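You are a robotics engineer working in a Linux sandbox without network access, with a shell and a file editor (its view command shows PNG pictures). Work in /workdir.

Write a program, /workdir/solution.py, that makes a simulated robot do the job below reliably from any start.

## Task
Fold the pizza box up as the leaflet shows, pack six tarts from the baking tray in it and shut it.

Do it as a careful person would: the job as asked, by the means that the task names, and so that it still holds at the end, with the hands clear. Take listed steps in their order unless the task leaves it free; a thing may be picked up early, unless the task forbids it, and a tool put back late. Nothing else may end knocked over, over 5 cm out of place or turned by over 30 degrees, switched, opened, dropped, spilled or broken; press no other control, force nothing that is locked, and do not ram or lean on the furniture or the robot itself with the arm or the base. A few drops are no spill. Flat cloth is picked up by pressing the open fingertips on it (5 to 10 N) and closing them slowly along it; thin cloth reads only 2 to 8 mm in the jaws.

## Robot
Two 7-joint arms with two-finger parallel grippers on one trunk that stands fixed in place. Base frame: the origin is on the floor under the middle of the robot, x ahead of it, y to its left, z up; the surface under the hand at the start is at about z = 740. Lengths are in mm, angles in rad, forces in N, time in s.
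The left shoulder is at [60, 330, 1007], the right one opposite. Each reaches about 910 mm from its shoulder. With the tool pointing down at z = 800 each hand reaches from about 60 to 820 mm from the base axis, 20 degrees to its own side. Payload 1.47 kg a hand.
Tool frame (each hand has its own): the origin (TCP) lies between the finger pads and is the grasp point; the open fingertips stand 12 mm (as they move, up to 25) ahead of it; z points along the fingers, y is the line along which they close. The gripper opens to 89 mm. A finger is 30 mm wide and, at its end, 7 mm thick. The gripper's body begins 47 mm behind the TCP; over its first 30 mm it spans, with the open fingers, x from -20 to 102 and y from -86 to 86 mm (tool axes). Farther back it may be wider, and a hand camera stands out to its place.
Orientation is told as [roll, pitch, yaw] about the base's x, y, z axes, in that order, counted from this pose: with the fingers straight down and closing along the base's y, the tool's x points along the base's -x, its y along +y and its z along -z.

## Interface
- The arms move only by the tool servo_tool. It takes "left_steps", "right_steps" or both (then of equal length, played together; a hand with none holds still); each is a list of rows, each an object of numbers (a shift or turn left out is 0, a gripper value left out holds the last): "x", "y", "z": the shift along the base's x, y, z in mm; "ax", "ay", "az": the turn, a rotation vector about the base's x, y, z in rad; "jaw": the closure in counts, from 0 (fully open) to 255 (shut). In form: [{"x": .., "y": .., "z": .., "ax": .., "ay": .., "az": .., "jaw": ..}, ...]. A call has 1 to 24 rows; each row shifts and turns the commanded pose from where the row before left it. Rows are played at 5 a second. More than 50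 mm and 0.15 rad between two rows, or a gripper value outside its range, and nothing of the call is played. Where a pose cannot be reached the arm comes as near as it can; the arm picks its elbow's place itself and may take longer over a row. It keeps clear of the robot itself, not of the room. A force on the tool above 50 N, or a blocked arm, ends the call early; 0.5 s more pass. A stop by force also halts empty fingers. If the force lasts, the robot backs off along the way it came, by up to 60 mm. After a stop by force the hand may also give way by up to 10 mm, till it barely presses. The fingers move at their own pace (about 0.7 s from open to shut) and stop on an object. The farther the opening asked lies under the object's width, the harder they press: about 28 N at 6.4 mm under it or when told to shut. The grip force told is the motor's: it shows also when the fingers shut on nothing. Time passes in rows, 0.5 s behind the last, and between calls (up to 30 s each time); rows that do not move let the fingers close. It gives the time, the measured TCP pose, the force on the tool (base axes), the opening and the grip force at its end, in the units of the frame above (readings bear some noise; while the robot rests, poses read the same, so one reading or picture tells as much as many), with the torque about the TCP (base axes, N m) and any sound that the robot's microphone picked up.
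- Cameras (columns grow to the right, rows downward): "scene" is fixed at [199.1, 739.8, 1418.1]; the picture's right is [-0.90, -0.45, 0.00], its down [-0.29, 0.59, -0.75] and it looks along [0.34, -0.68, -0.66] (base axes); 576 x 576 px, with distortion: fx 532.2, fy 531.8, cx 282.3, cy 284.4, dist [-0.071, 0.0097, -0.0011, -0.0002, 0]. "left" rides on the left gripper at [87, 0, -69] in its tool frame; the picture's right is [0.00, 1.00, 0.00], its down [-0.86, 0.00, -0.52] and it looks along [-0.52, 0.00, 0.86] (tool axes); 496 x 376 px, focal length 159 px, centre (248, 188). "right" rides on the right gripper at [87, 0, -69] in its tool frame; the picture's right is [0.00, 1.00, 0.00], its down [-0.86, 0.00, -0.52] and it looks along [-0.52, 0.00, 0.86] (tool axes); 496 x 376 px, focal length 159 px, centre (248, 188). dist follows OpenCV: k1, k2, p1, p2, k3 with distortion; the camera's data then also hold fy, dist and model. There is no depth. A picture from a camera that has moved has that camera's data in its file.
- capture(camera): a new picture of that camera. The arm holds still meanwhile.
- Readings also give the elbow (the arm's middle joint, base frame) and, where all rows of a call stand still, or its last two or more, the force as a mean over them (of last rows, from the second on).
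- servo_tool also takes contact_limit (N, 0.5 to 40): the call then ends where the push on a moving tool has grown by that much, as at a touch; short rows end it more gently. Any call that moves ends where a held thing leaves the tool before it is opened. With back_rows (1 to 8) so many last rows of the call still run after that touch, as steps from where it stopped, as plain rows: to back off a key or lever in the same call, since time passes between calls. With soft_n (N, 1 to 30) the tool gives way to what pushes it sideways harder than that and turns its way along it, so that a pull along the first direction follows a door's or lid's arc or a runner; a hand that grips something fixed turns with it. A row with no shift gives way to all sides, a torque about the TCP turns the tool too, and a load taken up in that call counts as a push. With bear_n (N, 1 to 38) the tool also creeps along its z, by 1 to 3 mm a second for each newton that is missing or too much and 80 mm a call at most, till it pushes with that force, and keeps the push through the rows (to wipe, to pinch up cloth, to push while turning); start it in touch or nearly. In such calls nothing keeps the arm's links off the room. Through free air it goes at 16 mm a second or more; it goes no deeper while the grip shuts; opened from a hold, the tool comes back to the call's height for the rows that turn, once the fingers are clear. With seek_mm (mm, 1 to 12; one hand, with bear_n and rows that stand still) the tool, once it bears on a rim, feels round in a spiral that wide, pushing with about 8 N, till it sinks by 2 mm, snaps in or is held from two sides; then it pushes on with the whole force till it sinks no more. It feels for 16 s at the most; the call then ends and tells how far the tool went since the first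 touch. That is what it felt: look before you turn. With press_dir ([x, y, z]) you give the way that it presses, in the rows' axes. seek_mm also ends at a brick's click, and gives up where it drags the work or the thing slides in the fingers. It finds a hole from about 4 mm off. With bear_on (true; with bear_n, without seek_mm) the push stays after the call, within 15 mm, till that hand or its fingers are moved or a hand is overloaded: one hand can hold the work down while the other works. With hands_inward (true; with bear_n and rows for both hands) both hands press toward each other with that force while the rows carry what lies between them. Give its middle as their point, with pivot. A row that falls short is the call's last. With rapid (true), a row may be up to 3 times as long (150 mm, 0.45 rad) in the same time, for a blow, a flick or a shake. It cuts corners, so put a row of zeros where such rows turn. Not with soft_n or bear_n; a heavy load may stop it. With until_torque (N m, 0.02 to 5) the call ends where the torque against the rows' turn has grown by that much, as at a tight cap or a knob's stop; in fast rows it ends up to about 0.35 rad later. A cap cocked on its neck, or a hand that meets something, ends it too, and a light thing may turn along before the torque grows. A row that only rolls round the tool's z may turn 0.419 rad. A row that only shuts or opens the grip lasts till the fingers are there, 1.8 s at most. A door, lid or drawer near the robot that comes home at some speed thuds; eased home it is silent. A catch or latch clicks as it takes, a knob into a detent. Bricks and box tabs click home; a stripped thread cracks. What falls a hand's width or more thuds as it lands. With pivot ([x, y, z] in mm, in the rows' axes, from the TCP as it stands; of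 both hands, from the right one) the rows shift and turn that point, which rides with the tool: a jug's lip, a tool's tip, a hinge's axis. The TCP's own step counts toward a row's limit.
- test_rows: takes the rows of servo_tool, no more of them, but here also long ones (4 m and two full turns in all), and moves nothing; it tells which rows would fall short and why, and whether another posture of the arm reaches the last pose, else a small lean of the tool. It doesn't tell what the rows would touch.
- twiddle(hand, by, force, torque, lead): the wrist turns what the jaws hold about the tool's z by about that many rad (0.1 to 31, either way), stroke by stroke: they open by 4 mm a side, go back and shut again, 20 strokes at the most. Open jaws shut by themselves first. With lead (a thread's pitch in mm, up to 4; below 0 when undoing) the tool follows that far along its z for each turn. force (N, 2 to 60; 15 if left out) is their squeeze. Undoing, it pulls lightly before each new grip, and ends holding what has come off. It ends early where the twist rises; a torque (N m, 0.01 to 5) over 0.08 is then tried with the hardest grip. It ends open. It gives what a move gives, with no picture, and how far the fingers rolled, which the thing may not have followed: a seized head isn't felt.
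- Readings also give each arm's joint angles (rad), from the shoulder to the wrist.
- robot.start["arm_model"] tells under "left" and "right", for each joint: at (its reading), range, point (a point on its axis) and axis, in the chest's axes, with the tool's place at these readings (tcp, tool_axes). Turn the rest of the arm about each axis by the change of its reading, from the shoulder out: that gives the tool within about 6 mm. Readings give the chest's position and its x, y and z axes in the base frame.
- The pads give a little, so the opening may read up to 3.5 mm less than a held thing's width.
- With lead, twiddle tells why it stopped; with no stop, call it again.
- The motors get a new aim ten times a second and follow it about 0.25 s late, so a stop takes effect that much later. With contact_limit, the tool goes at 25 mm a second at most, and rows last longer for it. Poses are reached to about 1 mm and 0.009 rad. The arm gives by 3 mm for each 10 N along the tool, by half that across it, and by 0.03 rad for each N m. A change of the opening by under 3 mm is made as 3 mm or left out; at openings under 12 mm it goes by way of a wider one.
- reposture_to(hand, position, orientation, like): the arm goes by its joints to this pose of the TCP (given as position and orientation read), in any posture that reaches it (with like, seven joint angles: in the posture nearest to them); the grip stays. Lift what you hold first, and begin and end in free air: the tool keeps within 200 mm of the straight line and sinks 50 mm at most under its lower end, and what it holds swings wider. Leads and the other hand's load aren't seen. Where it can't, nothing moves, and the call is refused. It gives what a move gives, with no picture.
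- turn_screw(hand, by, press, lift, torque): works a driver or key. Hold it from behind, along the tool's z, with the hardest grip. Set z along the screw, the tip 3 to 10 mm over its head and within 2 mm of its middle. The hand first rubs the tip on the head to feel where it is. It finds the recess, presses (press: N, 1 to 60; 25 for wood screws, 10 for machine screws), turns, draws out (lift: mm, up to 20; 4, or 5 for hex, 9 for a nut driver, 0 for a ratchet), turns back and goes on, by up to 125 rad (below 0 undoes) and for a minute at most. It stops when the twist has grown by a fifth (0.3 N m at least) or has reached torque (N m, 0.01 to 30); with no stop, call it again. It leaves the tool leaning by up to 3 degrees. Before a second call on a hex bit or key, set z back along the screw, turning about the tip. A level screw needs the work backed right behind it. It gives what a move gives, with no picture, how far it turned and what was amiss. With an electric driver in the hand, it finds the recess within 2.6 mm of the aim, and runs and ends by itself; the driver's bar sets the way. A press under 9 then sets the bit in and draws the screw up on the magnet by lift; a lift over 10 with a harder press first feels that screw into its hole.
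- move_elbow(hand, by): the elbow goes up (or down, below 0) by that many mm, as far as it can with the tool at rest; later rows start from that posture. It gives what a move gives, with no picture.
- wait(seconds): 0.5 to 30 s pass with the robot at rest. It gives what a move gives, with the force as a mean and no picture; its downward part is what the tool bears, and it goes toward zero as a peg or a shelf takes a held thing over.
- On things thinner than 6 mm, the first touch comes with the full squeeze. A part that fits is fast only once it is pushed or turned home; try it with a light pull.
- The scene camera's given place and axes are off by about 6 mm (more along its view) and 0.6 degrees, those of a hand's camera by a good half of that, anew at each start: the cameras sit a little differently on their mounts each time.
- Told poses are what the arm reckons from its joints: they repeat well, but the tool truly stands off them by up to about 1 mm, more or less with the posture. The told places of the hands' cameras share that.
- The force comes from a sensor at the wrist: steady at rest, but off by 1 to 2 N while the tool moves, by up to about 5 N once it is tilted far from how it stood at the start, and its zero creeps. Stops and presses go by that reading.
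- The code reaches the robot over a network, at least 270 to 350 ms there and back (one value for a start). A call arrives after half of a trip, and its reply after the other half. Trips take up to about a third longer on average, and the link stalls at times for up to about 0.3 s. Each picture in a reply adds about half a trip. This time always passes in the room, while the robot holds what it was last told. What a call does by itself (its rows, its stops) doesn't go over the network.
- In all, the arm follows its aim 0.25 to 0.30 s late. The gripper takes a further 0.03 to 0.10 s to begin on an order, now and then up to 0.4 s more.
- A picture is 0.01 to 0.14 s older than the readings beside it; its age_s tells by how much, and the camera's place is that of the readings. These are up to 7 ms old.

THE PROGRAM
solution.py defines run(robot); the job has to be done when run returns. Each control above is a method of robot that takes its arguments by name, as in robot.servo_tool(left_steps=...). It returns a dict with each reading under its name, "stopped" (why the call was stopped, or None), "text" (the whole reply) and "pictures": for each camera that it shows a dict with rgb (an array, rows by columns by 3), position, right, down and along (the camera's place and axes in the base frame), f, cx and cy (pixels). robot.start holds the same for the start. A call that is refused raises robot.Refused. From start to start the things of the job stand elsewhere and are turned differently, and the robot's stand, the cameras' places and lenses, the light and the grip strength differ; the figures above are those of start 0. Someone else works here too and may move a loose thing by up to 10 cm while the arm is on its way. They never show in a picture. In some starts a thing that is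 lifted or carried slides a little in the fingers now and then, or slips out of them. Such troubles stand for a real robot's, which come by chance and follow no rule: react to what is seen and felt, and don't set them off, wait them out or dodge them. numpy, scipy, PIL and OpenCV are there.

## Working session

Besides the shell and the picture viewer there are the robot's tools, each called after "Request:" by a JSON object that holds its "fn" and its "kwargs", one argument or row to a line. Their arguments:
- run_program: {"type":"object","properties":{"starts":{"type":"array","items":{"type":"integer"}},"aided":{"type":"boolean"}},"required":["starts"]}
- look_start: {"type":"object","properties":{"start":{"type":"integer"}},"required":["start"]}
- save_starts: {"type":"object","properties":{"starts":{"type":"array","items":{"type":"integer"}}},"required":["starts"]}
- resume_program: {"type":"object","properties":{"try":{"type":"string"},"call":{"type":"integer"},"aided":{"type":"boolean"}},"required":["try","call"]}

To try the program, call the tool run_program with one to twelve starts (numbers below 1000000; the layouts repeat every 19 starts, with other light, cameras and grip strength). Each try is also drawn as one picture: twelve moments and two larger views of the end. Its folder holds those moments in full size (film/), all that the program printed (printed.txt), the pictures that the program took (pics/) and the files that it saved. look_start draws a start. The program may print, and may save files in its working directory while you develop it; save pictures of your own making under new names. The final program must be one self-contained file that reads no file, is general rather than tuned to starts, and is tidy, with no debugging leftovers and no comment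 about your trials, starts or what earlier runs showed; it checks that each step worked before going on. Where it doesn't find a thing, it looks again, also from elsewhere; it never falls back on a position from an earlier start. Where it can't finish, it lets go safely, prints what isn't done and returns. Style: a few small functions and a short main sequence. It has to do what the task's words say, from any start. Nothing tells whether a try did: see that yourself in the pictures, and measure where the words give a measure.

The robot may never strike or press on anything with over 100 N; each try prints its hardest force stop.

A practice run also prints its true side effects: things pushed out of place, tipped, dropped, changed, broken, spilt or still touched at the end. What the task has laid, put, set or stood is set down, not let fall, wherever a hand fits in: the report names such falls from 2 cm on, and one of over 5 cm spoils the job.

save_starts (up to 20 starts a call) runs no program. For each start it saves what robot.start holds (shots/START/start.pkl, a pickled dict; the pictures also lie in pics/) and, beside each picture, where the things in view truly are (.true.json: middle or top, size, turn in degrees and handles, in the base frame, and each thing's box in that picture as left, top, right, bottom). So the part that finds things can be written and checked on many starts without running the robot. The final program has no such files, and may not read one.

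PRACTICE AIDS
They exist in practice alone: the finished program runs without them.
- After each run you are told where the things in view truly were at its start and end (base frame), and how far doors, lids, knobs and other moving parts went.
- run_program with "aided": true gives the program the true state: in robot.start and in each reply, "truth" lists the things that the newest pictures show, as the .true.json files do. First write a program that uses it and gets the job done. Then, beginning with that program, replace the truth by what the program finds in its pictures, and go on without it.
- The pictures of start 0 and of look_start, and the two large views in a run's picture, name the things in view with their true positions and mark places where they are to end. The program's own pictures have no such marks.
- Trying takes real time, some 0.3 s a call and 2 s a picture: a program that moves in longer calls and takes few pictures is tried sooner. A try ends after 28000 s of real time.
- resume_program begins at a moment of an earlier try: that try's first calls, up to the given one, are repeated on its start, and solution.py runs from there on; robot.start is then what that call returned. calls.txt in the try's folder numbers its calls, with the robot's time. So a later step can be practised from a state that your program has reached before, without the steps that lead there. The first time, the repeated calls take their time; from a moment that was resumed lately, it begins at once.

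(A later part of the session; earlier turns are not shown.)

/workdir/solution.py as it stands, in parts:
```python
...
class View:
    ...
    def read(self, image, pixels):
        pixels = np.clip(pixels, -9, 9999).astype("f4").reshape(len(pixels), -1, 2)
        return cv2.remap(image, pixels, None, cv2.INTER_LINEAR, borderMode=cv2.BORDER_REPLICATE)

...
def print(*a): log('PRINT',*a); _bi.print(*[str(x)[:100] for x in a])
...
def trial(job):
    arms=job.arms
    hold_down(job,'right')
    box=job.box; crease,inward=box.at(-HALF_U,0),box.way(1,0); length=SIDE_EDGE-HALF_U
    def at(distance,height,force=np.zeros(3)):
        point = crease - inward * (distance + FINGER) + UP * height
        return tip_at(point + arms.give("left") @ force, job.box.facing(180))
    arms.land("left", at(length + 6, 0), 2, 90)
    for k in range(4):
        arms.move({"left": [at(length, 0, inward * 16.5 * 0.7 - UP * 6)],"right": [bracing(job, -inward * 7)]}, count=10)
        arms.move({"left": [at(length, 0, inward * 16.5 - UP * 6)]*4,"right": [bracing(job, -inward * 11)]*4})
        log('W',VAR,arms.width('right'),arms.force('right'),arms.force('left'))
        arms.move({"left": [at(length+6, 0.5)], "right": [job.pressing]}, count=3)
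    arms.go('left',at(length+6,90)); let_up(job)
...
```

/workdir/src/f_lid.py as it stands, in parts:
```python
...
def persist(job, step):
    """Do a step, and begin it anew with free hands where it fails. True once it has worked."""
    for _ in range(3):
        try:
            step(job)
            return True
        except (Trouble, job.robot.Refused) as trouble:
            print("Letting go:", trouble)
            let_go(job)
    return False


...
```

```bash
cd /workdir && sed -n '/^81 /,/^95 /p' runs/101_start1904/log.txt | grep -o "box=[-0-9,yt]*\|MEAS.*" | head -5; python3 - <<'E'
s=open('/workdir/src/f_lid.py').read()
a='''True once it has worked."""
    for _ in range(3):'''
assert a in s
open('/workdir/src/f_lid.py','w').write(s.replace(a,a.replace('range(3)','range(4)')))
E
cat src/*.py > solution.py; python3 -c "import ast;ast.parse(open('solution.py').read())"; awk 'length>112' solution.py; python3 -c "print([(n,n%19) for n in (3013,3018,3007,3008,3009,3010,3011,3012,3014,3016)])"
```

```text
box=500,143,741,y-12,t0
box=499,143,741,y-12,t0
MEAS right 499.3,143.5,y-11.5  err 0.3 0.5 0.5  q0.89
[(3013, 11), (3018, 16), (3007, 5), (3008, 6), (3009, 7), (3010, 8), (3011, 9), (3012, 10), (3014, 12), (3016, 14)]
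```

Request:
{"fn": "run_program", "kwargs": {
  "starts": [3013,3018,3008,3012,3014,3016,3000,3001],
  "aided": false
}}

```text
start 3013: the program ran to its end; ended at 915 s after 410 calls; force stops 0; side effects: none; picture: runs/103_start3013/film.png
truly, at the start (base frame, mm): pizza box middle [595.0, 336.0, 741.0], turned -16.0 degrees; tart middle [670.0, 33.0, 754.0], turned -38.0 degrees; pizza box inside top [596.0, 338.0, 743.0], turned -16.0 degrees; tart middle [591.0, -56.0, 754.0], turned -95.0 degrees; tart middle [586.0, 27.0, 754.0], turned -152.0 degrees; tart middle [507.0, -61.0, 754.0], turned 151.0 degrees; tart middle [675.0, -50.0, 754.0], turned 19.0 degrees; tart middle [502.0, 22.0, 754.0], turned 94.0 degrees; pizza box left side middle [481.0, 370.0, 741.0], turned to 0.0 degrees (shut 90.0, open 0.0); pizza box left front ear middle [445.0, 248.0, 741.0], turned to -0.0 degrees (shut 90.0, open 0.0); wash nozzle middle [495.0, -415.0, 764.0], turned -90.0 degrees; pizza box front wall middle [560.0, 217.0, 741.0], turned to -0.0 degrees (shut 90.0, open 0.0); pizza box left back ear middle [516.0, 488.0, 741.0], turned to 0.0 degrees (shut 90.0, open 0.0); wash nozzle middle [495.0, -365.0, 764.0], turned -90.0 degrees; pizza box wall top middle [553.0, 192.0, 741.0], turned to 0.0 degrees (shut 90.0, open 0.0); pizza box inner wall middle [545.0, 168.0, 741.0], turned to 0.0 degrees (shut 90.0, open 0.0)
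truly, at the end (base frame, mm): pizza box middle [438.0, 206.0, 741.0], turned 0.0 degrees; pizza box inside top [438.0, 208.0, 743.0], turned 0.0 degrees; tart middle [382.0, 255.0, 753.0], turned 151.0 degrees; tart middle [383.0, 180.0, 753.0], turned -38.0 degrees; pizza box wall top middle [438.0, 108.0, 786.0], turned to 92.0 degrees (shut 90.0, open 0.0); pizza box front wall middle [438.0, 104.0, 764.0], turned to 89.4 degrees (shut 90.0, open 0.0); pizza box inner wall middle [438.0, 112.0, 764.0], turned to 87.1 degrees (shut 90.0, open 0.0); pizza box lid flap middle [438.0, 116.0, 763.0], turned to 85.4 degrees (shut 90.0, open 0.0); pizza box lid middle [438.0, 213.0, 784.0], turned to 94.3 degrees (shut 90.0, open 0.0); pizza box right front ear middle [506.0, 108.0, 764.0], turned to 89.6 degrees (shut 90.0, open 0.0); pizza box left lid wing middle [345.0, 211.0, 766.0], turned to 87.7 degrees (shut 90.0, open 0.0); pizza box left side middle [341.0, 206.0, 764.0], turned to 90.0 degrees (shut 90.0, open 0.0); pizza box right lid wing middle [531.0, 211.0, 766.0], turned to 87.7 degrees (shut 90.0, open 0.0); pizza box right side middle [534.0, 206.0, 764.0], turned to 90.0 degrees (shut 90.0, open 0.0); pizza box left back ear middle [367.0, 305.0, 764.0], turned to 89.4 degrees (shut 90.0, open 0.0); pizza box back wall middle [438.0, 309.0, 764.0], turned to 87.3 degrees (shut 90.0, open 0.0)
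truly, parts that move: pizza box left side turns from 90 (shut) to 0 (open) degrees: 0 at the start, -0.1 to 155.4 on the way, 90 at the end; pizza box left front ear turns from 90 (shut) to 0 (open) degrees: -0 at the start, -61.7 to 149.9 on the way, 89.6 at the end; pizza box front wall turns from 90 (shut) to 0 (open) degrees: -0 at the start, -0 to 90.7 on the way, 89.4 at the end; pizza box left back ear turns from 90 (shut) to 0 (open) degrees: 0 at the start, -61.7 to 150.6 on the way, 89.4 at the end; pizza box wall top turns from 90 (shut) to 0 (open) degrees: 0 at the start, 0 to 98.5 on the way, 92 at the end; pizza box inner wall turns from 90 (shut) to 0 (open) degrees: 0 at the start, 0 to 109.8 on the way, 87.1 at the end; pizza box left lid wing turns from 90 (shut) to 0 (open) degrees: 0 at the start, -2 to 144.7 on the way, 87.7 at the end; pizza box back wall turns from 90 (shut) to 0 (open) degrees: -0 at the start, -2.4 to 90.5 on the way, 87.3 at the end
The box is folded, packed with six tarts and shut.

start 3018: the program ran to its end; ended at 863 s after 384 calls; force stops 0; side effects: none; picture: runs/103_start3018/film.png
truly, at the start (base frame, mm): pizza box middle [528.0, 144.0, 741.0], turned -20.0 degrees; tart middle [676.0, -207.0, 754.0], turned 18.0 degrees; pizza box inside top [529.0, 146.0, 743.0], turned -20.0 degrees; tart middle [588.0, -128.0, 754.0], turned -153.0 degrees; tart middle [592.0, -211.0, 754.0], turned -96.0 degrees; tart middle [504.0, -132.0, 754.0], turned 93.0 degrees; tart middle [672.0, -125.0, 754.0], turned -39.0 degrees; tart middle [508.0, -215.0, 754.0], turned 150.0 degrees; pizza box front wall middle [486.0, 27.0, 741.0], turned to -0.0 degrees (shut 90.0, open 0.0); pizza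 box wall top middle [477.0, 3.0, 741.0], turned to 0.0 degrees (shut 90.0, open 0.0); pizza box left side middle [416.0, 185.0, 741.0], turned to 0.0 degrees (shut 90.0, open 0.0); pizza box inner wall middle [469.0, -21.0, 741.0], turned to 0.0 degrees (shut 90.0, open 0.0); pizza box left front ear middle [373.0, 65.0, 741.0], turned to -0.0 degrees (shut 90.0, open 0.0); pizza box right side middle [640.0, 103.0, 741.0], turned to 0.0 degrees (shut 90.0, open 0.0); pizza box right front ear middle [597.0, -16.0, 741.0], turned to -0.0 degrees (shut 90.0, open 0.0); pizza box back wall middle [571.0, 261.0, 741.0], turned to -0.0 degrees (shut 90.0, open 0.0)
truly, at the end (base frame, mm): pizza box middle [438.0, 59.0, 741.0], turned 0.0 degrees; tart middle [495.0, 110.0, 753.0], turned 93.0 degrees; pizza box inside top [438.0, 61.0, 743.0], turned 0.0 degrees; tart middle [381.0, 109.0, 753.0], turned 150.0 degrees; pizza box wall top middle [438.0, -39.0, 786.0], turned to 92.5 degrees (shut 90.0, open 0.0); pizza box front wall middle [438.0, -42.0, 764.0], turned to 89.4 degrees (shut 90.0, open 0.0); pizza box inner wall middle [438.0, -35.0, 764.0], turned to 86.6 degrees (shut 90.0, open 0.0); pizza box lid flap middle [438.0, -31.0, 764.0], turned to 85.5 degrees (shut 90.0, open 0.0); pizza box lid middle [438.0, 66.0, 784.0], turned to 94.1 degrees (shut 90.0, open 0.0); pizza box left lid wing middle [345.0, 64.0, 766.0], turned to 87.6 degrees (shut 90.0, open 0.0); pizza box left side middle [341.0, 59.0, 764.0], turned to 89.8 degrees (shut 90.0, open 0.0); pizza box right lid wing middle [530.0, 64.0, 766.0], turned to 87.7 degrees (shut 90.0, open 0.0); pizza box right side middle [534.0, 59.0, 764.0], turned to 90.0 degrees (shut 90.0, open 0.0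); pizza box left back ear middle [367.0, 158.0, 764.0], turned to 89.4 degrees (shut 90.0, open 0.0); pizza box back wall middle [438.0, 162.0, 764.0], turned to 87.3 degrees (shut 90.0, open 0.0); pizza box right back ear middle [509.0, 158.0, 764.0], turned to 89.4 degrees (shut 90.0, open 0.0)
truly, parts that move: pizza box front wall turns from 90 (shut) to 0 (open) degrees: -0 at the start, -0 to 90.7 on the way, 89.4 at the end; pizza box wall top turns from 90 (shut) to 0 (open) degrees: 0 at the start, 0 to 98.4 on the way, 92.5 at the end; pizza box left side turns from 90 (shut) to 0 (open) degrees: 0 at the start, 0 to 152.3 on the way, 89.8 at the end; pizza box inner wall turns from 90 (shut) to 0 (open) degrees: 0 at the start, 0 to 109.4 on the way, 86.6 at the end; pizza box left front ear turns from 90 (shut) to 0 (open) degrees: -0 at the start, -51.4 to 152.3 on the way, 89.6 at the end; pizza box right side turns from 90 (shut) to 0 (open) degrees: 0 at the start, 0 to 158.9 on the way, 90 at the end; pizza box right front ear turns from 90 (shut) to 0 (open) degrees: -0 at the start, -72.9 to 151.9 on the way, 89.6 at the end; pizza box back wall turns from 90 (shut) to 0 (open) degrees: -0 at the start, -2.4 to 90.5 on the way, 87.3 at the end
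The box is folded, packed with six tarts and shut.

start 3008: the program ran to its end; ended at 1199 s after 501 calls; force stops 2, the hardest at 50 N; side effects: none; picture: runs/103_start3008/film.png
truly, at the start (base frame, mm): pizza box middle [473.0, 272.0, 742.0], turned 39.0 degrees; tart middle [678.0, 35.0, 754.0], turned -37.0 degrees; pizza box inside top [472.0, 274.0, 743.0], turned 39.0 degrees; tart middle [511.0, 20.0, 754.0], turned 95.0 degrees; tart middle [602.0, -55.0, 754.0], turned -94.0 degrees; tart middle [518.0, -62.0, 754.0], turned 152.0 degrees; tart middle [595.0, 27.0, 754.0], turned -151.0 degrees; tart middle [686.0, -48.0, 754.0], turned 20.0 degrees; pizza box left side middle [381.0, 197.0, 742.0], turned to 0.0 degrees (shut 90.0, open 0.0); pizza box front wall middle [552.0, 176.0, 741.0], turned to -0.0 degrees (shut 90.0, open 0.0); pizza box back wall middle [395.0, 368.0, 741.0], turned to -0.0 degrees (shut 90.0, open 0.0); pizza box right side middle [566.0, 348.0, 741.0], turned to -0.0 degrees (shut 90.0, open 0.0); pizza box wall top middle [569.0, 156.0, 741.0], turned to -0.0 degrees (shut 90.0, open 0.0); pizza box left front ear middle [462.0, 99.0, 742.0], turned to 0.0 degrees (shut 90.0, open 0.0); pizza box left back ear middle [303.0, 292.0, 742.0], turned to 0.0 degrees (shut 90.0, open 0.0); pizza box inner wall middle [585.0, 136.0, 741.0], turned to 0.0 degrees (shut 90.0, open 0.0)
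truly, at the end (base frame, mm): pizza box middle [437.0, 219.0, 741.0], turned 0.0 degrees; pizza box inside top [437.0, 221.0, 743.0], turned 0.0 degrees; tart middle [382.0, 268.0, 753.0], turned 152.0 degrees; tart middle [382.0, 194.0, 753.0], turned -37.0 degrees; pizza box wall top middle [436.0, 121.0, 786.0], turned to 92.2 degrees (shut 90.0, open 0.0); pizza box front wall middle [436.0, 117.0, 764.0], turned to 89.4 degrees (shut 90.0, open 0.0); pizza box inner wall middle [436.0, 125.0, 764.0], turned to 86.9 degrees (shut 90.0, open 0.0); pizza box lid flap middle [436.0, 129.0, 763.0], turned to 85.2 degrees (shut 90.0, open 0.0); pizza box lid middle [437.0, 226.0, 784.0], turned to 94.4 degrees (shut 90.0, open 0.0); pizza box right front ear middle [504.0, 121.0, 764.0], turned to 89.6 degrees (shut 90.0, open 0.0); pizza box left lid wing middle [344.0, 224.0, 766.0], turned to 87.7 degrees (shut 90.0, open 0.0); pizza box left side middle [340.0, 220.0, 764.0], turned to 90.1 degrees (shut 90.0, open 0.0); pizza box right lid wing middle [529.0, 223.0, 766.0], turned to 87.7 degrees (shut 90.0, open 0.0); pizza box right side middle [533.0, 219.0, 764.0], turned to 90.1 degrees (shut 90.0, open 0.0); pizza box left back ear middle [366.0, 318.0, 764.0], turned to 89.4 degrees (shut 90.0, open 0.0); pizza box back wall middle [437.0, 322.0, 764.0], turned to 87.3 degrees (shut 90.0, open 0.0)
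truly, parts that move: pizza box left side turns from 90 (shut) to 0 (open) degrees: 0 at the start, 0 to 152.1 on the way, 90.1 at the end; pizza box front wall turns from 90 (shut) to 0 (open) degrees: -0 at the start, -0 to 90.8 on the way, 89.4 at the end; pizza box back wall turns from 90 (shut) to 0 (open) degrees: -0 at the start, -2.4 to 90.6 on the way, 87.3 at the end; pizza box right side turns from 90 (shut) to 0 (open) degrees: -0 at the start, -0.1 to 159.1 on the way, 90.1 at the end; pizza box wall top turns from 90 (shut) to 0 (open) degrees: -0 at the start, -0 to 98.5 on the way, 92.2 at the end; pizza box left front ear turns from 90 (shut) to 0 (open) degrees: 0 at the start, -50.6 to 151.1 on the way, 89.6 at the end; pizza box left back ear turns from 90 (shut) to 0 (open) degrees: 0 at the start, -50.5 to 149 on the way, 89.4 at the end; pizza box inner wall turns from 90 (shut) to 0 (open) degrees: 0 at the start, 0 to 109.2 on the way, 86.9 at the end
Letting go: a move was stopped: stopped in row 8 (right hand): the force on the tool passed its limit at 50 N (the readings are from after the stop); the commanded pose is now the measured one
Letting go: a move was stopped: stopped in row 10 (right hand): the force on the tool passed its limit at 50 N (the readings are from after the stop); the commanded pose is now the measured one
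The box is folded, packed with six tarts and shut.

start 3012: the program ran to its end; ended at 1022 s after 432 calls; force stops 0; side effects: none; picture: runs/103_start3012/film.png
truly, at the start (base frame, mm): pizza box middle [570.0, 161.0, 741.0], turned 29.0 degrees; tart middle [729.0, -85.0, 754.0], turned -30.0 degrees; pizza box inside top [569.0, 163.0, 743.0], turned 29.0 degrees; tart middle [747.0, -166.0, 754.0], turned 27.0 degrees; tart middle [665.0, -184.0, 754.0], turned -87.0 degrees; tart middle [565.0, -121.0, 754.0], turned 102.0 degrees; tart middle [647.0, -103.0, 754.0], turned -144.0 degrees; tart middle [583.0, -202.0, 754.0], turned 159.0 degrees; rinse arm middle [655.0, -360.0, 762.0], turned 0.0 degrees; pizza box left side middle [465.0, 104.0, 741.0], turned to 0.0 degrees (shut 90.0, open 0.0); pizza box left back ear middle [406.0, 213.0, 741.0], turned to 0.0 degrees (shut 90.0, open 0.0); wash arm middle [655.0, -435.0, 764.0], turned 0.0 degrees; pizza box back wall middle [510.0, 271.0, 741.0], turned to -0.0 degrees (shut 90.0, open 0.0); baking tray middle [656.0, -143.0, 744.0], turned 102.0 degrees; wash nozzle middle [545.0, -515.0, 764.0], turned -90.0 degrees; pizza box left front ear middle [526.0, -7.0, 741.0], turned to -0.0 degrees (shut 90.0, open 0.0)
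truly, at the end (base frame, mm): pizza box middle [438.0, 92.0, 741.0], turned 0.0 degrees; pizza box inside top [438.0, 94.0, 743.0], turned 0.0 degrees; pizza box wall top middle [438.0, -6.0, 786.0], turned to 92.0 degrees (shut 90.0, open 0.0); pizza box front wall middle [438.0, -9.0, 764.0], turned to 89.4 degrees (shut 90.0, open 0.0); pizza box inner wall middle [438.0, -2.0, 764.0], turned to 87.1 degrees (shut 90.0, open 0.0); pizza box lid flap middle [438.0, 2.0, 762.0], turned to 85.0 degrees (shut 90.0, open 0.0); pizza box lid middle [438.0, 100.0, 783.0], turned to 94.6 degrees (shut 90.0, open 0.0); pizza box left lid wing middle [346.0, 97.0, 766.0], turned to 87.7 degrees (shut 90.0, open 0.0); pizza box left side middle [342.0, 93.0, 764.0], turned to 90.0 degrees (shut 90.0, open 0.0); pizza box right lid wing middle [531.0, 97.0, 766.0], turned to 87.7 degrees (shut 90.0, open 0.0); pizza box right side middle [535.0, 92.0, 764.0], turned to 90.0 degrees (shut 90.0, open 0.0); pizza box left back ear middle [367.0, 191.0, 764.0], turned to 89.4 degrees (shut 90.0, open 0.0); pizza box back wall middle [438.0, 195.0, 764.0], turned to 87.3 degrees (shut 90.0, open 0.0); pizza box right back ear middle [510.0, 191.0, 764.0], turned to 89.4 degrees (shut 90.0, open 0.0); baking tray middle [656.0, -143.0, 744.0], turned 102.0 degrees
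truly, parts that move: pizza box left side turns from 90 (shut) to 0 (open) degrees: 0 at the start, 0 to 151.6 on the way, 90 at the end; pizza box left back ear turns from 90 (shut) to 0 (open) degrees: 0 at the start, -48.8 to 149.5 on the way, 89.4 at the end; pizza box back wall turns from 90 (shut) to 0 (open) degrees: -0 at the start, -2.4 to 90.6 on the way, 87.3 at the end; pizza box left front ear turns from 90 (shut) to 0 (open) degrees: -0 at the start, -48.9 to 149.9 on the way, 89.6 at the end; pizza box lid flap turns from 90 (shut) to 0 (open) degrees: 0 at the start, -3.3 to 114.2 on the way, 85 at the end; pizza box right lid wing turns from 90 (shut) to 0 (open) degrees: 0 at the start, -0.9 to 144 on the way, 87.7 at the end; pizza box lid turns from 90 (shut) to 0 (open) degrees: 0 at the start, -1.4 to 94.6 on the way, 94.6 at the end; pizza box left lid wing turns from 90 (shut) to 0 (open) degrees: 0 at the start, -0.2 to 144.7 on the way, 87.7 at the end
The box is folded, packed with six tarts and shut.

start 3014: the program ran to its end; ended at 877 s after 388 calls; force stops 0; side effects: none; picture: runs/103_start3014/film.png
truly, at the start (base frame, mm): pizza box middle [556.0, 210.0, 741.0], turned -12.0 degrees; tart middle [652.0, -82.0, 754.0], turned -46.0 degrees; pizza box inside top [556.0, 212.0, 743.0], turned -12.0 degrees; tart middle [562.0, -158.0, 754.0], turned -103.0 degrees; tart middle [485.0, -69.0, 754.0], turned 86.0 degrees; tart middle [569.0, -76.0, 754.0], turned -160.0 degrees; tart middle [479.0, -152.0, 754.0], turned 143.0 degrees; tart middle [646.0, -165.0, 754.0], turned 11.0 degrees; pizza box left front ear middle [414.0, 110.0, 741.0], turned to -0.0 degrees (shut 90.0, open 0.0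); pizza box left side middle [439.0, 234.0, 741.0], turned to 0.0 degrees (shut 90.0, open 0.0); pizza box front wall middle [531.0, 88.0, 741.0], turned to -0.0 degrees (shut 90.0, open 0.0); pizza box wall top middle [525.0, 63.0, 741.0], turned to 0.0 degrees (shut 90.0, open 0.0); pizza box inner wall middle [520.0, 38.0, 741.0], turned to 0.0 degrees (shut 90.0, open 0.0); pizza box left back ear middle [465.0, 355.0, 741.0], turned to 0.0 degrees (shut 90.0, open 0.0); pizza box right front ear middle [647.0, 62.0, 741.0], turned to -0.0 degrees (shut 90.0, open 0.0); pizza box back wall middle [581.0, 332.0, 741.0], turned to -0.0 degrees (shut 90.0, open 0.0)
truly, at the end (base frame, mm): pizza box middle [439.0, 113.0, 741.0], turned 0.0 degrees; tart middle [499.0, 162.0, 753.0], turned 143.0 degrees; pizza box inside top [439.0, 115.0, 743.0], turned 0.0 degrees; tart middle [385.0, 163.0, 753.0], turned 86.0 degrees; pizza box wall top middle [439.0, 15.0, 786.0], turned to 92.0 degrees (shut 90.0, open 0.0); pizza box front wall middle [439.0, 11.0, 764.0], turned to 89.4 degrees (shut 90.0, open 0.0); pizza box inner wall middle [439.0, 18.0, 764.0], turned to 87.1 degrees (shut 90.0, open 0.0); pizza box lid flap middle [439.0, 23.0, 763.0], turned to 85.6 degrees (shut 90.0, open 0.0); pizza box lid middle [439.0, 120.0, 784.0], turned to 94.1 degrees (shut 90.0, open 0.0); pizza box right front ear middle [507.0, 15.0, 764.0], turned to 89.6 degrees (shut 90.0, open 0.0); pizza box left lid wing middle [347.0, 118.0, 766.0], turned to 87.7 degrees (shut 90.0, open 0.0); pizza box left side middle [343.0, 113.0, 764.0], turned to 90.1 degrees (shut 90.0, open 0.0); pizza box right lid wing middle [532.0, 117.0, 766.0], turned to 87.7 degrees (shut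 90.0, open 0.0); pizza box right side middle [536.0, 113.0, 764.0], turned to 90.0 degrees (shut 90.0, open 0.0); pizza box left back ear middle [369.0, 212.0, 764.0], turned to 89.4 degrees (shut 90.0, open 0.0); pizza box back wall middle [440.0, 216.0, 764.0], turned to 87.6 degrees (shut 90.0, open 0.0)
truly, parts that move: pizza box left front ear turns from 90 (shut) to 0 (open) degrees: -0 at the start, -61 to 153.1 on the way, 89.6 at the end; pizza box left side turns from 90 (shut) to 0 (open) degrees: 0 at the start, 0 to 155.2 on the way, 90.1 at the end; pizza box front wall turns from 90 (shut) to 0 (open) degrees: -0 at the start, -0 to 90.7 on the way, 89.4 at the end; pizza box wall top turns from 90 (shut) to 0 (open) degrees: 0 at the start, 0 to 98.5 on the way, 92 at the end; pizza box inner wall turns from 90 (shut) to 0 (open) degrees: 0 at the start, 0 to 109.5 on the way, 87.1 at the end; pizza box left back ear turns from 90 (shut) to 0 (open) degrees: 0 at the start, -61 to 151.3 on the way, 89.4 at the end; pizza box right front ear turns from 90 (shut) to 0 (open) degrees: -0 at the start, -71.2 to 150.3 on the way, 89.6 at the end; pizza box back wall turns from 90 (shut) to 0 (open) degrees: -0 at the start, -2.4 to 90.6 on the way, 87.6 at the end
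The box is folded, packed with six tarts and shut.

start 3016: the program ran to its end; ended at 906 s after 408 calls; force stops 0; side effects: none; picture: runs/103_start3016/film.png
truly, at the start (base frame, mm): pizza box middle [558.0, 186.0, 741.0], turned -12.0 degrees; tart middle [500.0, -64.0, 754.0], turned 85.0 degrees; pizza box inside top [558.0, 188.0, 743.0], turned -12.0 degrees; tart middle [583.0, -72.0, 754.0], turned -161.0 degrees; tart middle [492.0, -147.0, 754.0], turned 142.0 degrees; tart middle [667.0, -80.0, 754.0], turned -47.0 degrees; tart middle [659.0, -162.0, 754.0], turned 10.0 degrees; tart middle [575.0, -154.0, 754.0], turned -104.0 degrees; baking tray middle [579.0, -113.0, 744.0], turned 85.0 degrees; pizza box left side middle [441.0, 212.0, 741.0], turned to 0.0 degrees (shut 90.0, open 0.0); rinse arm middle [605.0, -310.0, 762.0], turned 0.0 degrees; pizza box left front ear middle [414.0, 88.0, 741.0], turned to -0.0 degrees (shut 90.0, open 0.0); pizza box front wall middle [531.0, 65.0, 741.0], turned to -0.0 degrees (shut 90.0, open 0.0); pizza box wall top middle [525.0, 40.0, 741.0], turned to 0.0 degrees (shut 90.0, open 0.0); wash arm middle [605.0, -385.0, 764.0], turned 0.0 degrees; pizza box inner wall middle [520.0, 15.0, 741.0], turned to 0.0 degrees (shut 90.0, open 0.0)
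truly, at the end (base frame, mm): pizza box middle [438.0, 116.0, 741.0], turned 0.0 degrees; tart middle [493.0, 167.0, 753.0], turned 141.0 degrees; pizza box inside top [438.0, 118.0, 743.0], turned 0.0 degrees; tart middle [382.0, 165.0, 753.0], turned 85.0 degrees; pizza box wall top middle [438.0, 17.0, 786.0], turned to 92.1 degrees (shut 90.0, open 0.0); pizza box front wall middle [438.0, 14.0, 764.0], turned to 89.4 degrees (shut 90.0, open 0.0); pizza box inner wall middle [438.0, 21.0, 764.0], turned to 87.0 degrees (shut 90.0, open 0.0); pizza box lid flap middle [438.0, 26.0, 762.0], turned to 85.0 degrees (shut 90.0, open 0.0); pizza box lid middle [438.0, 123.0, 783.0], turned to 94.6 degrees (shut 90.0, open 0.0); pizza box right front ear middle [506.0, 17.0, 764.0], turned to 89.6 degrees (shut 90.0, open 0.0); pizza box left lid wing middle [345.0, 121.0, 765.0], turned to 87.7 degrees (shut 90.0, open 0.0); pizza box left side middle [341.0, 116.0, 764.0], turned to 90.0 degrees (shut 90.0, open 0.0); pizza box right lid wing middle [530.0, 120.0, 765.0], turned to 87.7 degrees (shut 90.0, open 0.0); pizza box right side middle [534.0, 116.0, 764.0], turned to 90.1 degrees (shut 90.0, open 0.0); pizza box left back ear middle [367.0, 214.0, 764.0], turned to 89.4 degrees (shut 90.0, open 0.0); pizza box back wall middle [438.0, 219.0, 764.0], turned to 87.3 degrees (shut 90.0, open 0.0)
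truly, parts that move: pizza box left side turns from 90 (shut) to 0 (open) degrees: 0 at the start, 0 to 153.7 on the way, 90 at the end; pizza box left front ear turns from 90 (shut) to 0 (open) degrees: -0 at the start, -56 to 151.1 on the way, 89.6 at the end; pizza box front wall turns from 90 (shut) to 0 (open) degrees: -0 at the start, -0 to 90.7 on the way, 89.4 at the end; pizza box wall top turns from 90 (shut) to 0 (open) degrees: 0 at the start, 0 to 98.5 on the way, 92.1 at the end; pizza box inner wall turns from 90 (shut) to 0 (open) degrees: 0 at the start, 0 to 109.3 on the way, 87 at the end; pizza box left lid wing turns from 90 (shut) to 0 (open) degrees: 0 at the start, -1.5 to 144.3 on the way, 87.7 at the end; pizza box left back ear turns from 90 (shut) to 0 (open) degrees: 0 at the start, -56 to 150.4 on the way, 89.4 at the end; pizza box lid turns from 90 (shut) to 0 (open) degrees: 0 at the start, -1.6 to 94.6 on the way, 94.6 at the end
The box is folded, packed with six tarts and shut.

start 3000: the program ran to its end; ended at 924 s after 403 calls; force stops 0; side effects: none; picture: runs/103_start3000/film.png
truly, at the start (base frame, mm): pizza box middle [575.0, 205.0, 741.0], turned -23.0 degrees; tart middle [581.0, -74.0, 754.0], turned -154.0 degrees; pizza box inside top [576.0, 207.0, 743.0], turned -23.0 degrees; tart middle [583.0, -157.0, 754.0], turned -97.0 degrees; tart middle [499.0, -159.0, 754.0], turned 149.0 degrees; tart middle [667.0, -154.0, 754.0], turned 17.0 degrees; tart middle [665.0, -71.0, 754.0], turned -40.0 degrees; tart middle [497.0, -76.0, 754.0], turned 92.0 degrees; rinse arm middle [605.0, -310.0, 762.0], turned 0.0 degrees; wash arm middle [605.0, -385.0, 764.0], turned 0.0 degrees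; wash nozzle middle [495.0, -465.0, 764.0], turned -90.0 degrees; pizza box left front ear middle [416.0, 136.0, 741.0], turned to -0.0 degrees (shut 90.0, open 0.0); pizza box left side middle [466.0, 252.0, 741.0], turned to 0.0 degrees (shut 90.0, open 0.0); wash nozzle middle [495.0, -515.0, 764.0], turned -90.0 degrees; baking tray middle [582.0, -115.0, 744.0], turned 92.0 degrees; pizza box front wall middle [526.0, 91.0, 741.0], turned to -0.0 degrees (shut 90.0, open 0.0)
truly, at the end (base frame, mm): pizza box middle [439.0, 108.0, 741.0], turned 0.0 degrees; tart middle [495.0, 159.0, 753.0], turned 92.0 degrees; pizza box inside top [439.0, 110.0, 743.0], turned 0.0 degrees; tart middle [382.0, 159.0, 753.0], turned 148.0 degrees; pizza box wall top middle [438.0, 10.0, 786.0], turned to 92.3 degrees (shut 90.0, open 0.0); pizza box front wall middle [438.0, 6.0, 764.0], turned to 89.4 degrees (shut 90.0, open 0.0); pizza box inner wall middle [438.0, 13.0, 764.0], turned to 86.8 degrees (shut 90.0, open 0.0); pizza box lid flap middle [438.0, 18.0, 762.0], turned to 85.0 degrees (shut 90.0, open 0.0); pizza box lid middle [439.0, 115.0, 783.0], turned to 94.6 degrees (shut 90.0, open 0.0); pizza box right front ear middle [506.0, 9.0, 764.0], turned to 89.6 degrees (shut 90.0, open 0.0); pizza box left lid wing middle [346.0, 113.0, 766.0], turned to 87.7 degrees (shut 90.0, open 0.0); pizza box left side middle [342.0, 109.0, 764.0], turned to 90.0 degrees (shut 90.0, open 0.0); pizza box right lid wing middle [531.0, 112.0, 766.0], turned to 87.7 degrees (shut 90.0, open 0.0); pizza box right side middle [535.0, 108.0, 764.0], turned to 90.0 degrees (shut 90.0, open 0.0); pizza box left back ear middle [368.0, 207.0, 764.0], turned to 89.4 degrees (shut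 90.0, open 0.0); pizza box back wall middle [439.0, 211.0, 764.0], turned to 87.3 degrees (shut 90.0, open 0.0)
truly, parts that move: pizza box left front ear turns from 90 (shut) to 0 (open) degrees: -0 at the start, -58 to 151.5 on the way, 89.6 at the end; pizza box left side turns from 90 (shut) to 0 (open) degrees: 0 at the start, -0.1 to 154.3 on the way, 90 at the end; pizza box front wall turns from 90 (shut) to 0 (open) degrees: -0 at the start, -0 to 90.7 on the way, 89.4 at the end; pizza box left lid wing turns from 90 (shut) to 0 (open) degrees: 0 at the start, -0.6 to 144.4 on the way, 87.7 at the end; pizza box left back ear turns from 90 (shut) to 0 (open) degrees: 0 at the start, -58 to 150.3 on the way, 89.4 at the end; pizza box lid turns from 90 (shut) to 0 (open) degrees: 0 at the start, -1.4 to 94.6 on the way, 94.6 at the end; pizza box inner wall turns from 90 (shut) to 0 (open) degrees: 0 at the start, 0 to 109.5 on the way, 86.8 at the end; pizza box right front ear turns from 90 (shut) to 0 (open) degrees: -0 at the start, -71.9 to 151.8 on the way, 89.6 at the end
The box is folded, packed with six tarts and shut.

start 3001: the program ran to its end; ended at 981 s after 423 calls; force stops 0; side effects: none; picture: runs/103_start3001/film.png
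truly, at the start (base frame, mm): pizza box middle [562.0, 315.0, 741.0], turned -16.0 degrees; tart middle [565.0, -17.0, 754.0], turned -160.0 degrees; pizza box inside top [563.0, 317.0, 743.0], turned -16.0 degrees; tart middle [482.0, -12.0, 754.0], turned 86.0 degrees; tart middle [560.0, -100.0, 754.0], turned -103.0 degrees; tart middle [644.0, -105.0, 754.0], turned 11.0 degrees; tart middle [649.0, -22.0, 754.0], turned -46.0 degrees; tart middle [476.0, -95.0, 754.0], turned 143.0 degrees; pizza box left front ear middle [413.0, 225.0, 741.0], turned to -0.0 degrees (shut 90.0, open 0.0); pizza box inner wall middle [515.0, 146.0, 741.0], turned to 0.0 degrees (shut 90.0, open 0.0); pizza box wall top middle [521.0, 170.0, 741.0], turned to 0.0 degrees (shut 90.0, open 0.0); pizza box front wall middle [528.0, 195.0, 741.0], turned to -0.0 degrees (shut 90.0, open 0.0); pizza box left side middle [447.0, 347.0, 741.0], turned to 0.0 degrees (shut 90.0, open 0.0); pizza box right front ear middle [642.0, 161.0, 741.0], turned to -0.0 degrees (shut 90.0, open 0.0); baking tray middle [563.0, -59.0, 744.0], turned 86.0 degrees; pizza box right side middle [677.0, 283.0, 741.0], turned to 0.0 degrees (shut 90.0, open 0.0)
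truly, at the end (base frame, mm): pizza box middle [438.0, 170.0, 741.0], turned 0.0 degrees; tart middle [495.0, 218.0, 753.0], turned 143.0 degrees; pizza box inside top [438.0, 172.0, 743.0], turned 0.0 degrees; tart middle [384.0, 220.0, 753.0], turned 86.0 degrees; pizza box wall top middle [438.0, 72.0, 786.0], turned to 92.2 degrees (shut 90.0, open 0.0); pizza box front wall middle [438.0, 68.0, 764.0], turned to 89.4 degrees (shut 90.0, open 0.0); pizza box inner wall middle [438.0, 75.0, 764.0], turned to 86.9 degrees (shut 90.0, open 0.0); pizza box lid flap middle [438.0, 80.0, 762.0], turned to 85.0 degrees (shut 90.0, open 0.0); pizza box lid middle [438.0, 177.0, 783.0], turned to 94.6 degrees (shut 90.0, open 0.0); pizza box right front ear middle [506.0, 72.0, 764.0], turned to 89.6 degrees (shut 90.0, open 0.0); pizza box left lid wing middle [346.0, 175.0, 766.0], turned to 87.7 degrees (shut 90.0, open 0.0); pizza box left side middle [342.0, 170.0, 764.0], turned to 90.4 degrees (shut 90.0, open 0.0); pizza box right lid wing middle [531.0, 175.0, 766.0], turned to 87.7 degrees (shut 90.0, open 0.0); pizza box right side middle [535.0, 170.0, 764.0], turned to 90.0 degrees (shut 90.0, open 0.0); pizza box left back ear middle [367.0, 269.0, 764.0], turned to 89.4 degrees (shut 90.0, open 0.0); pizza box back wall middle [438.0, 273.0, 764.0], turned to 87.3 degrees (shut 90.0, open 0.0)
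truly, parts that move: pizza box left front ear turns from 90 (shut) to 0 (open) degrees: -0 at the start, -51.6 to 152 on the way, 89.6 at the end; pizza box inner wall turns from 90 (shut) to 0 (open) degrees: 0 at the start, 0 to 109.4 on the way, 86.9 at the end; pizza box wall top turns from 90 (shut) to 0 (open) degrees: 0 at the start, 0 to 98.5 on the way, 92.2 at the end; pizza box front wall turns from 90 (shut) to 0 (open) degrees: -0 at the start, -0 to 90.7 on the way, 89.4 at the end; pizza box left side turns from 90 (shut) to 0 (open) degrees: 0 at the start, 0 to 152.4 on the way, 90.4 at the end; pizza box right front ear turns from 90 (shut) to 0 (open) degrees: -0 at the start, -72.2 to 151.8 on the way, 89.6 at the end; pizza box right side turns from 90 (shut) to 0 (open) degrees: 0 at the start, 0 to 158.7 on the way, 90 at the end; pizza box left back ear turns from 90 (shut) to 0 (open) degrees: 0 at the start, -51.6 to 147.4 on the way, 89.4 at the end
The box is folded, packed with six tarts and shut.
```

```bash
cd /workdir && cat src/*.py | cmp - solution.py && echo same && wc solution.py && ls runs | tail -12 && grep -n -i "stop" runs/103_start3008/calls.txt | head; cat runs/103_start3008/printed.txt
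```

```text
same
 1454  8184 65235 solution.py
101_start3006
101_start3015
101_start700051
102_start1904
103_start3000
103_start3001
103_start3008
103_start3012
103_start3013
103_start3014
103_start3016
103_start3018
Letting go: a move was stopped: stopped in row 8 (right hand): the force on the tool passed its limit at 50 N (the readings are from after the stop); the commanded pose is now the measured one
Letting go: a move was stopped: stopped in row 10 (right hand): the force on the tool passed its limit at 50 N (the readings are from after the stop); the commanded pose is now the measured one
The box is folded, packed with six tarts and shut.
```

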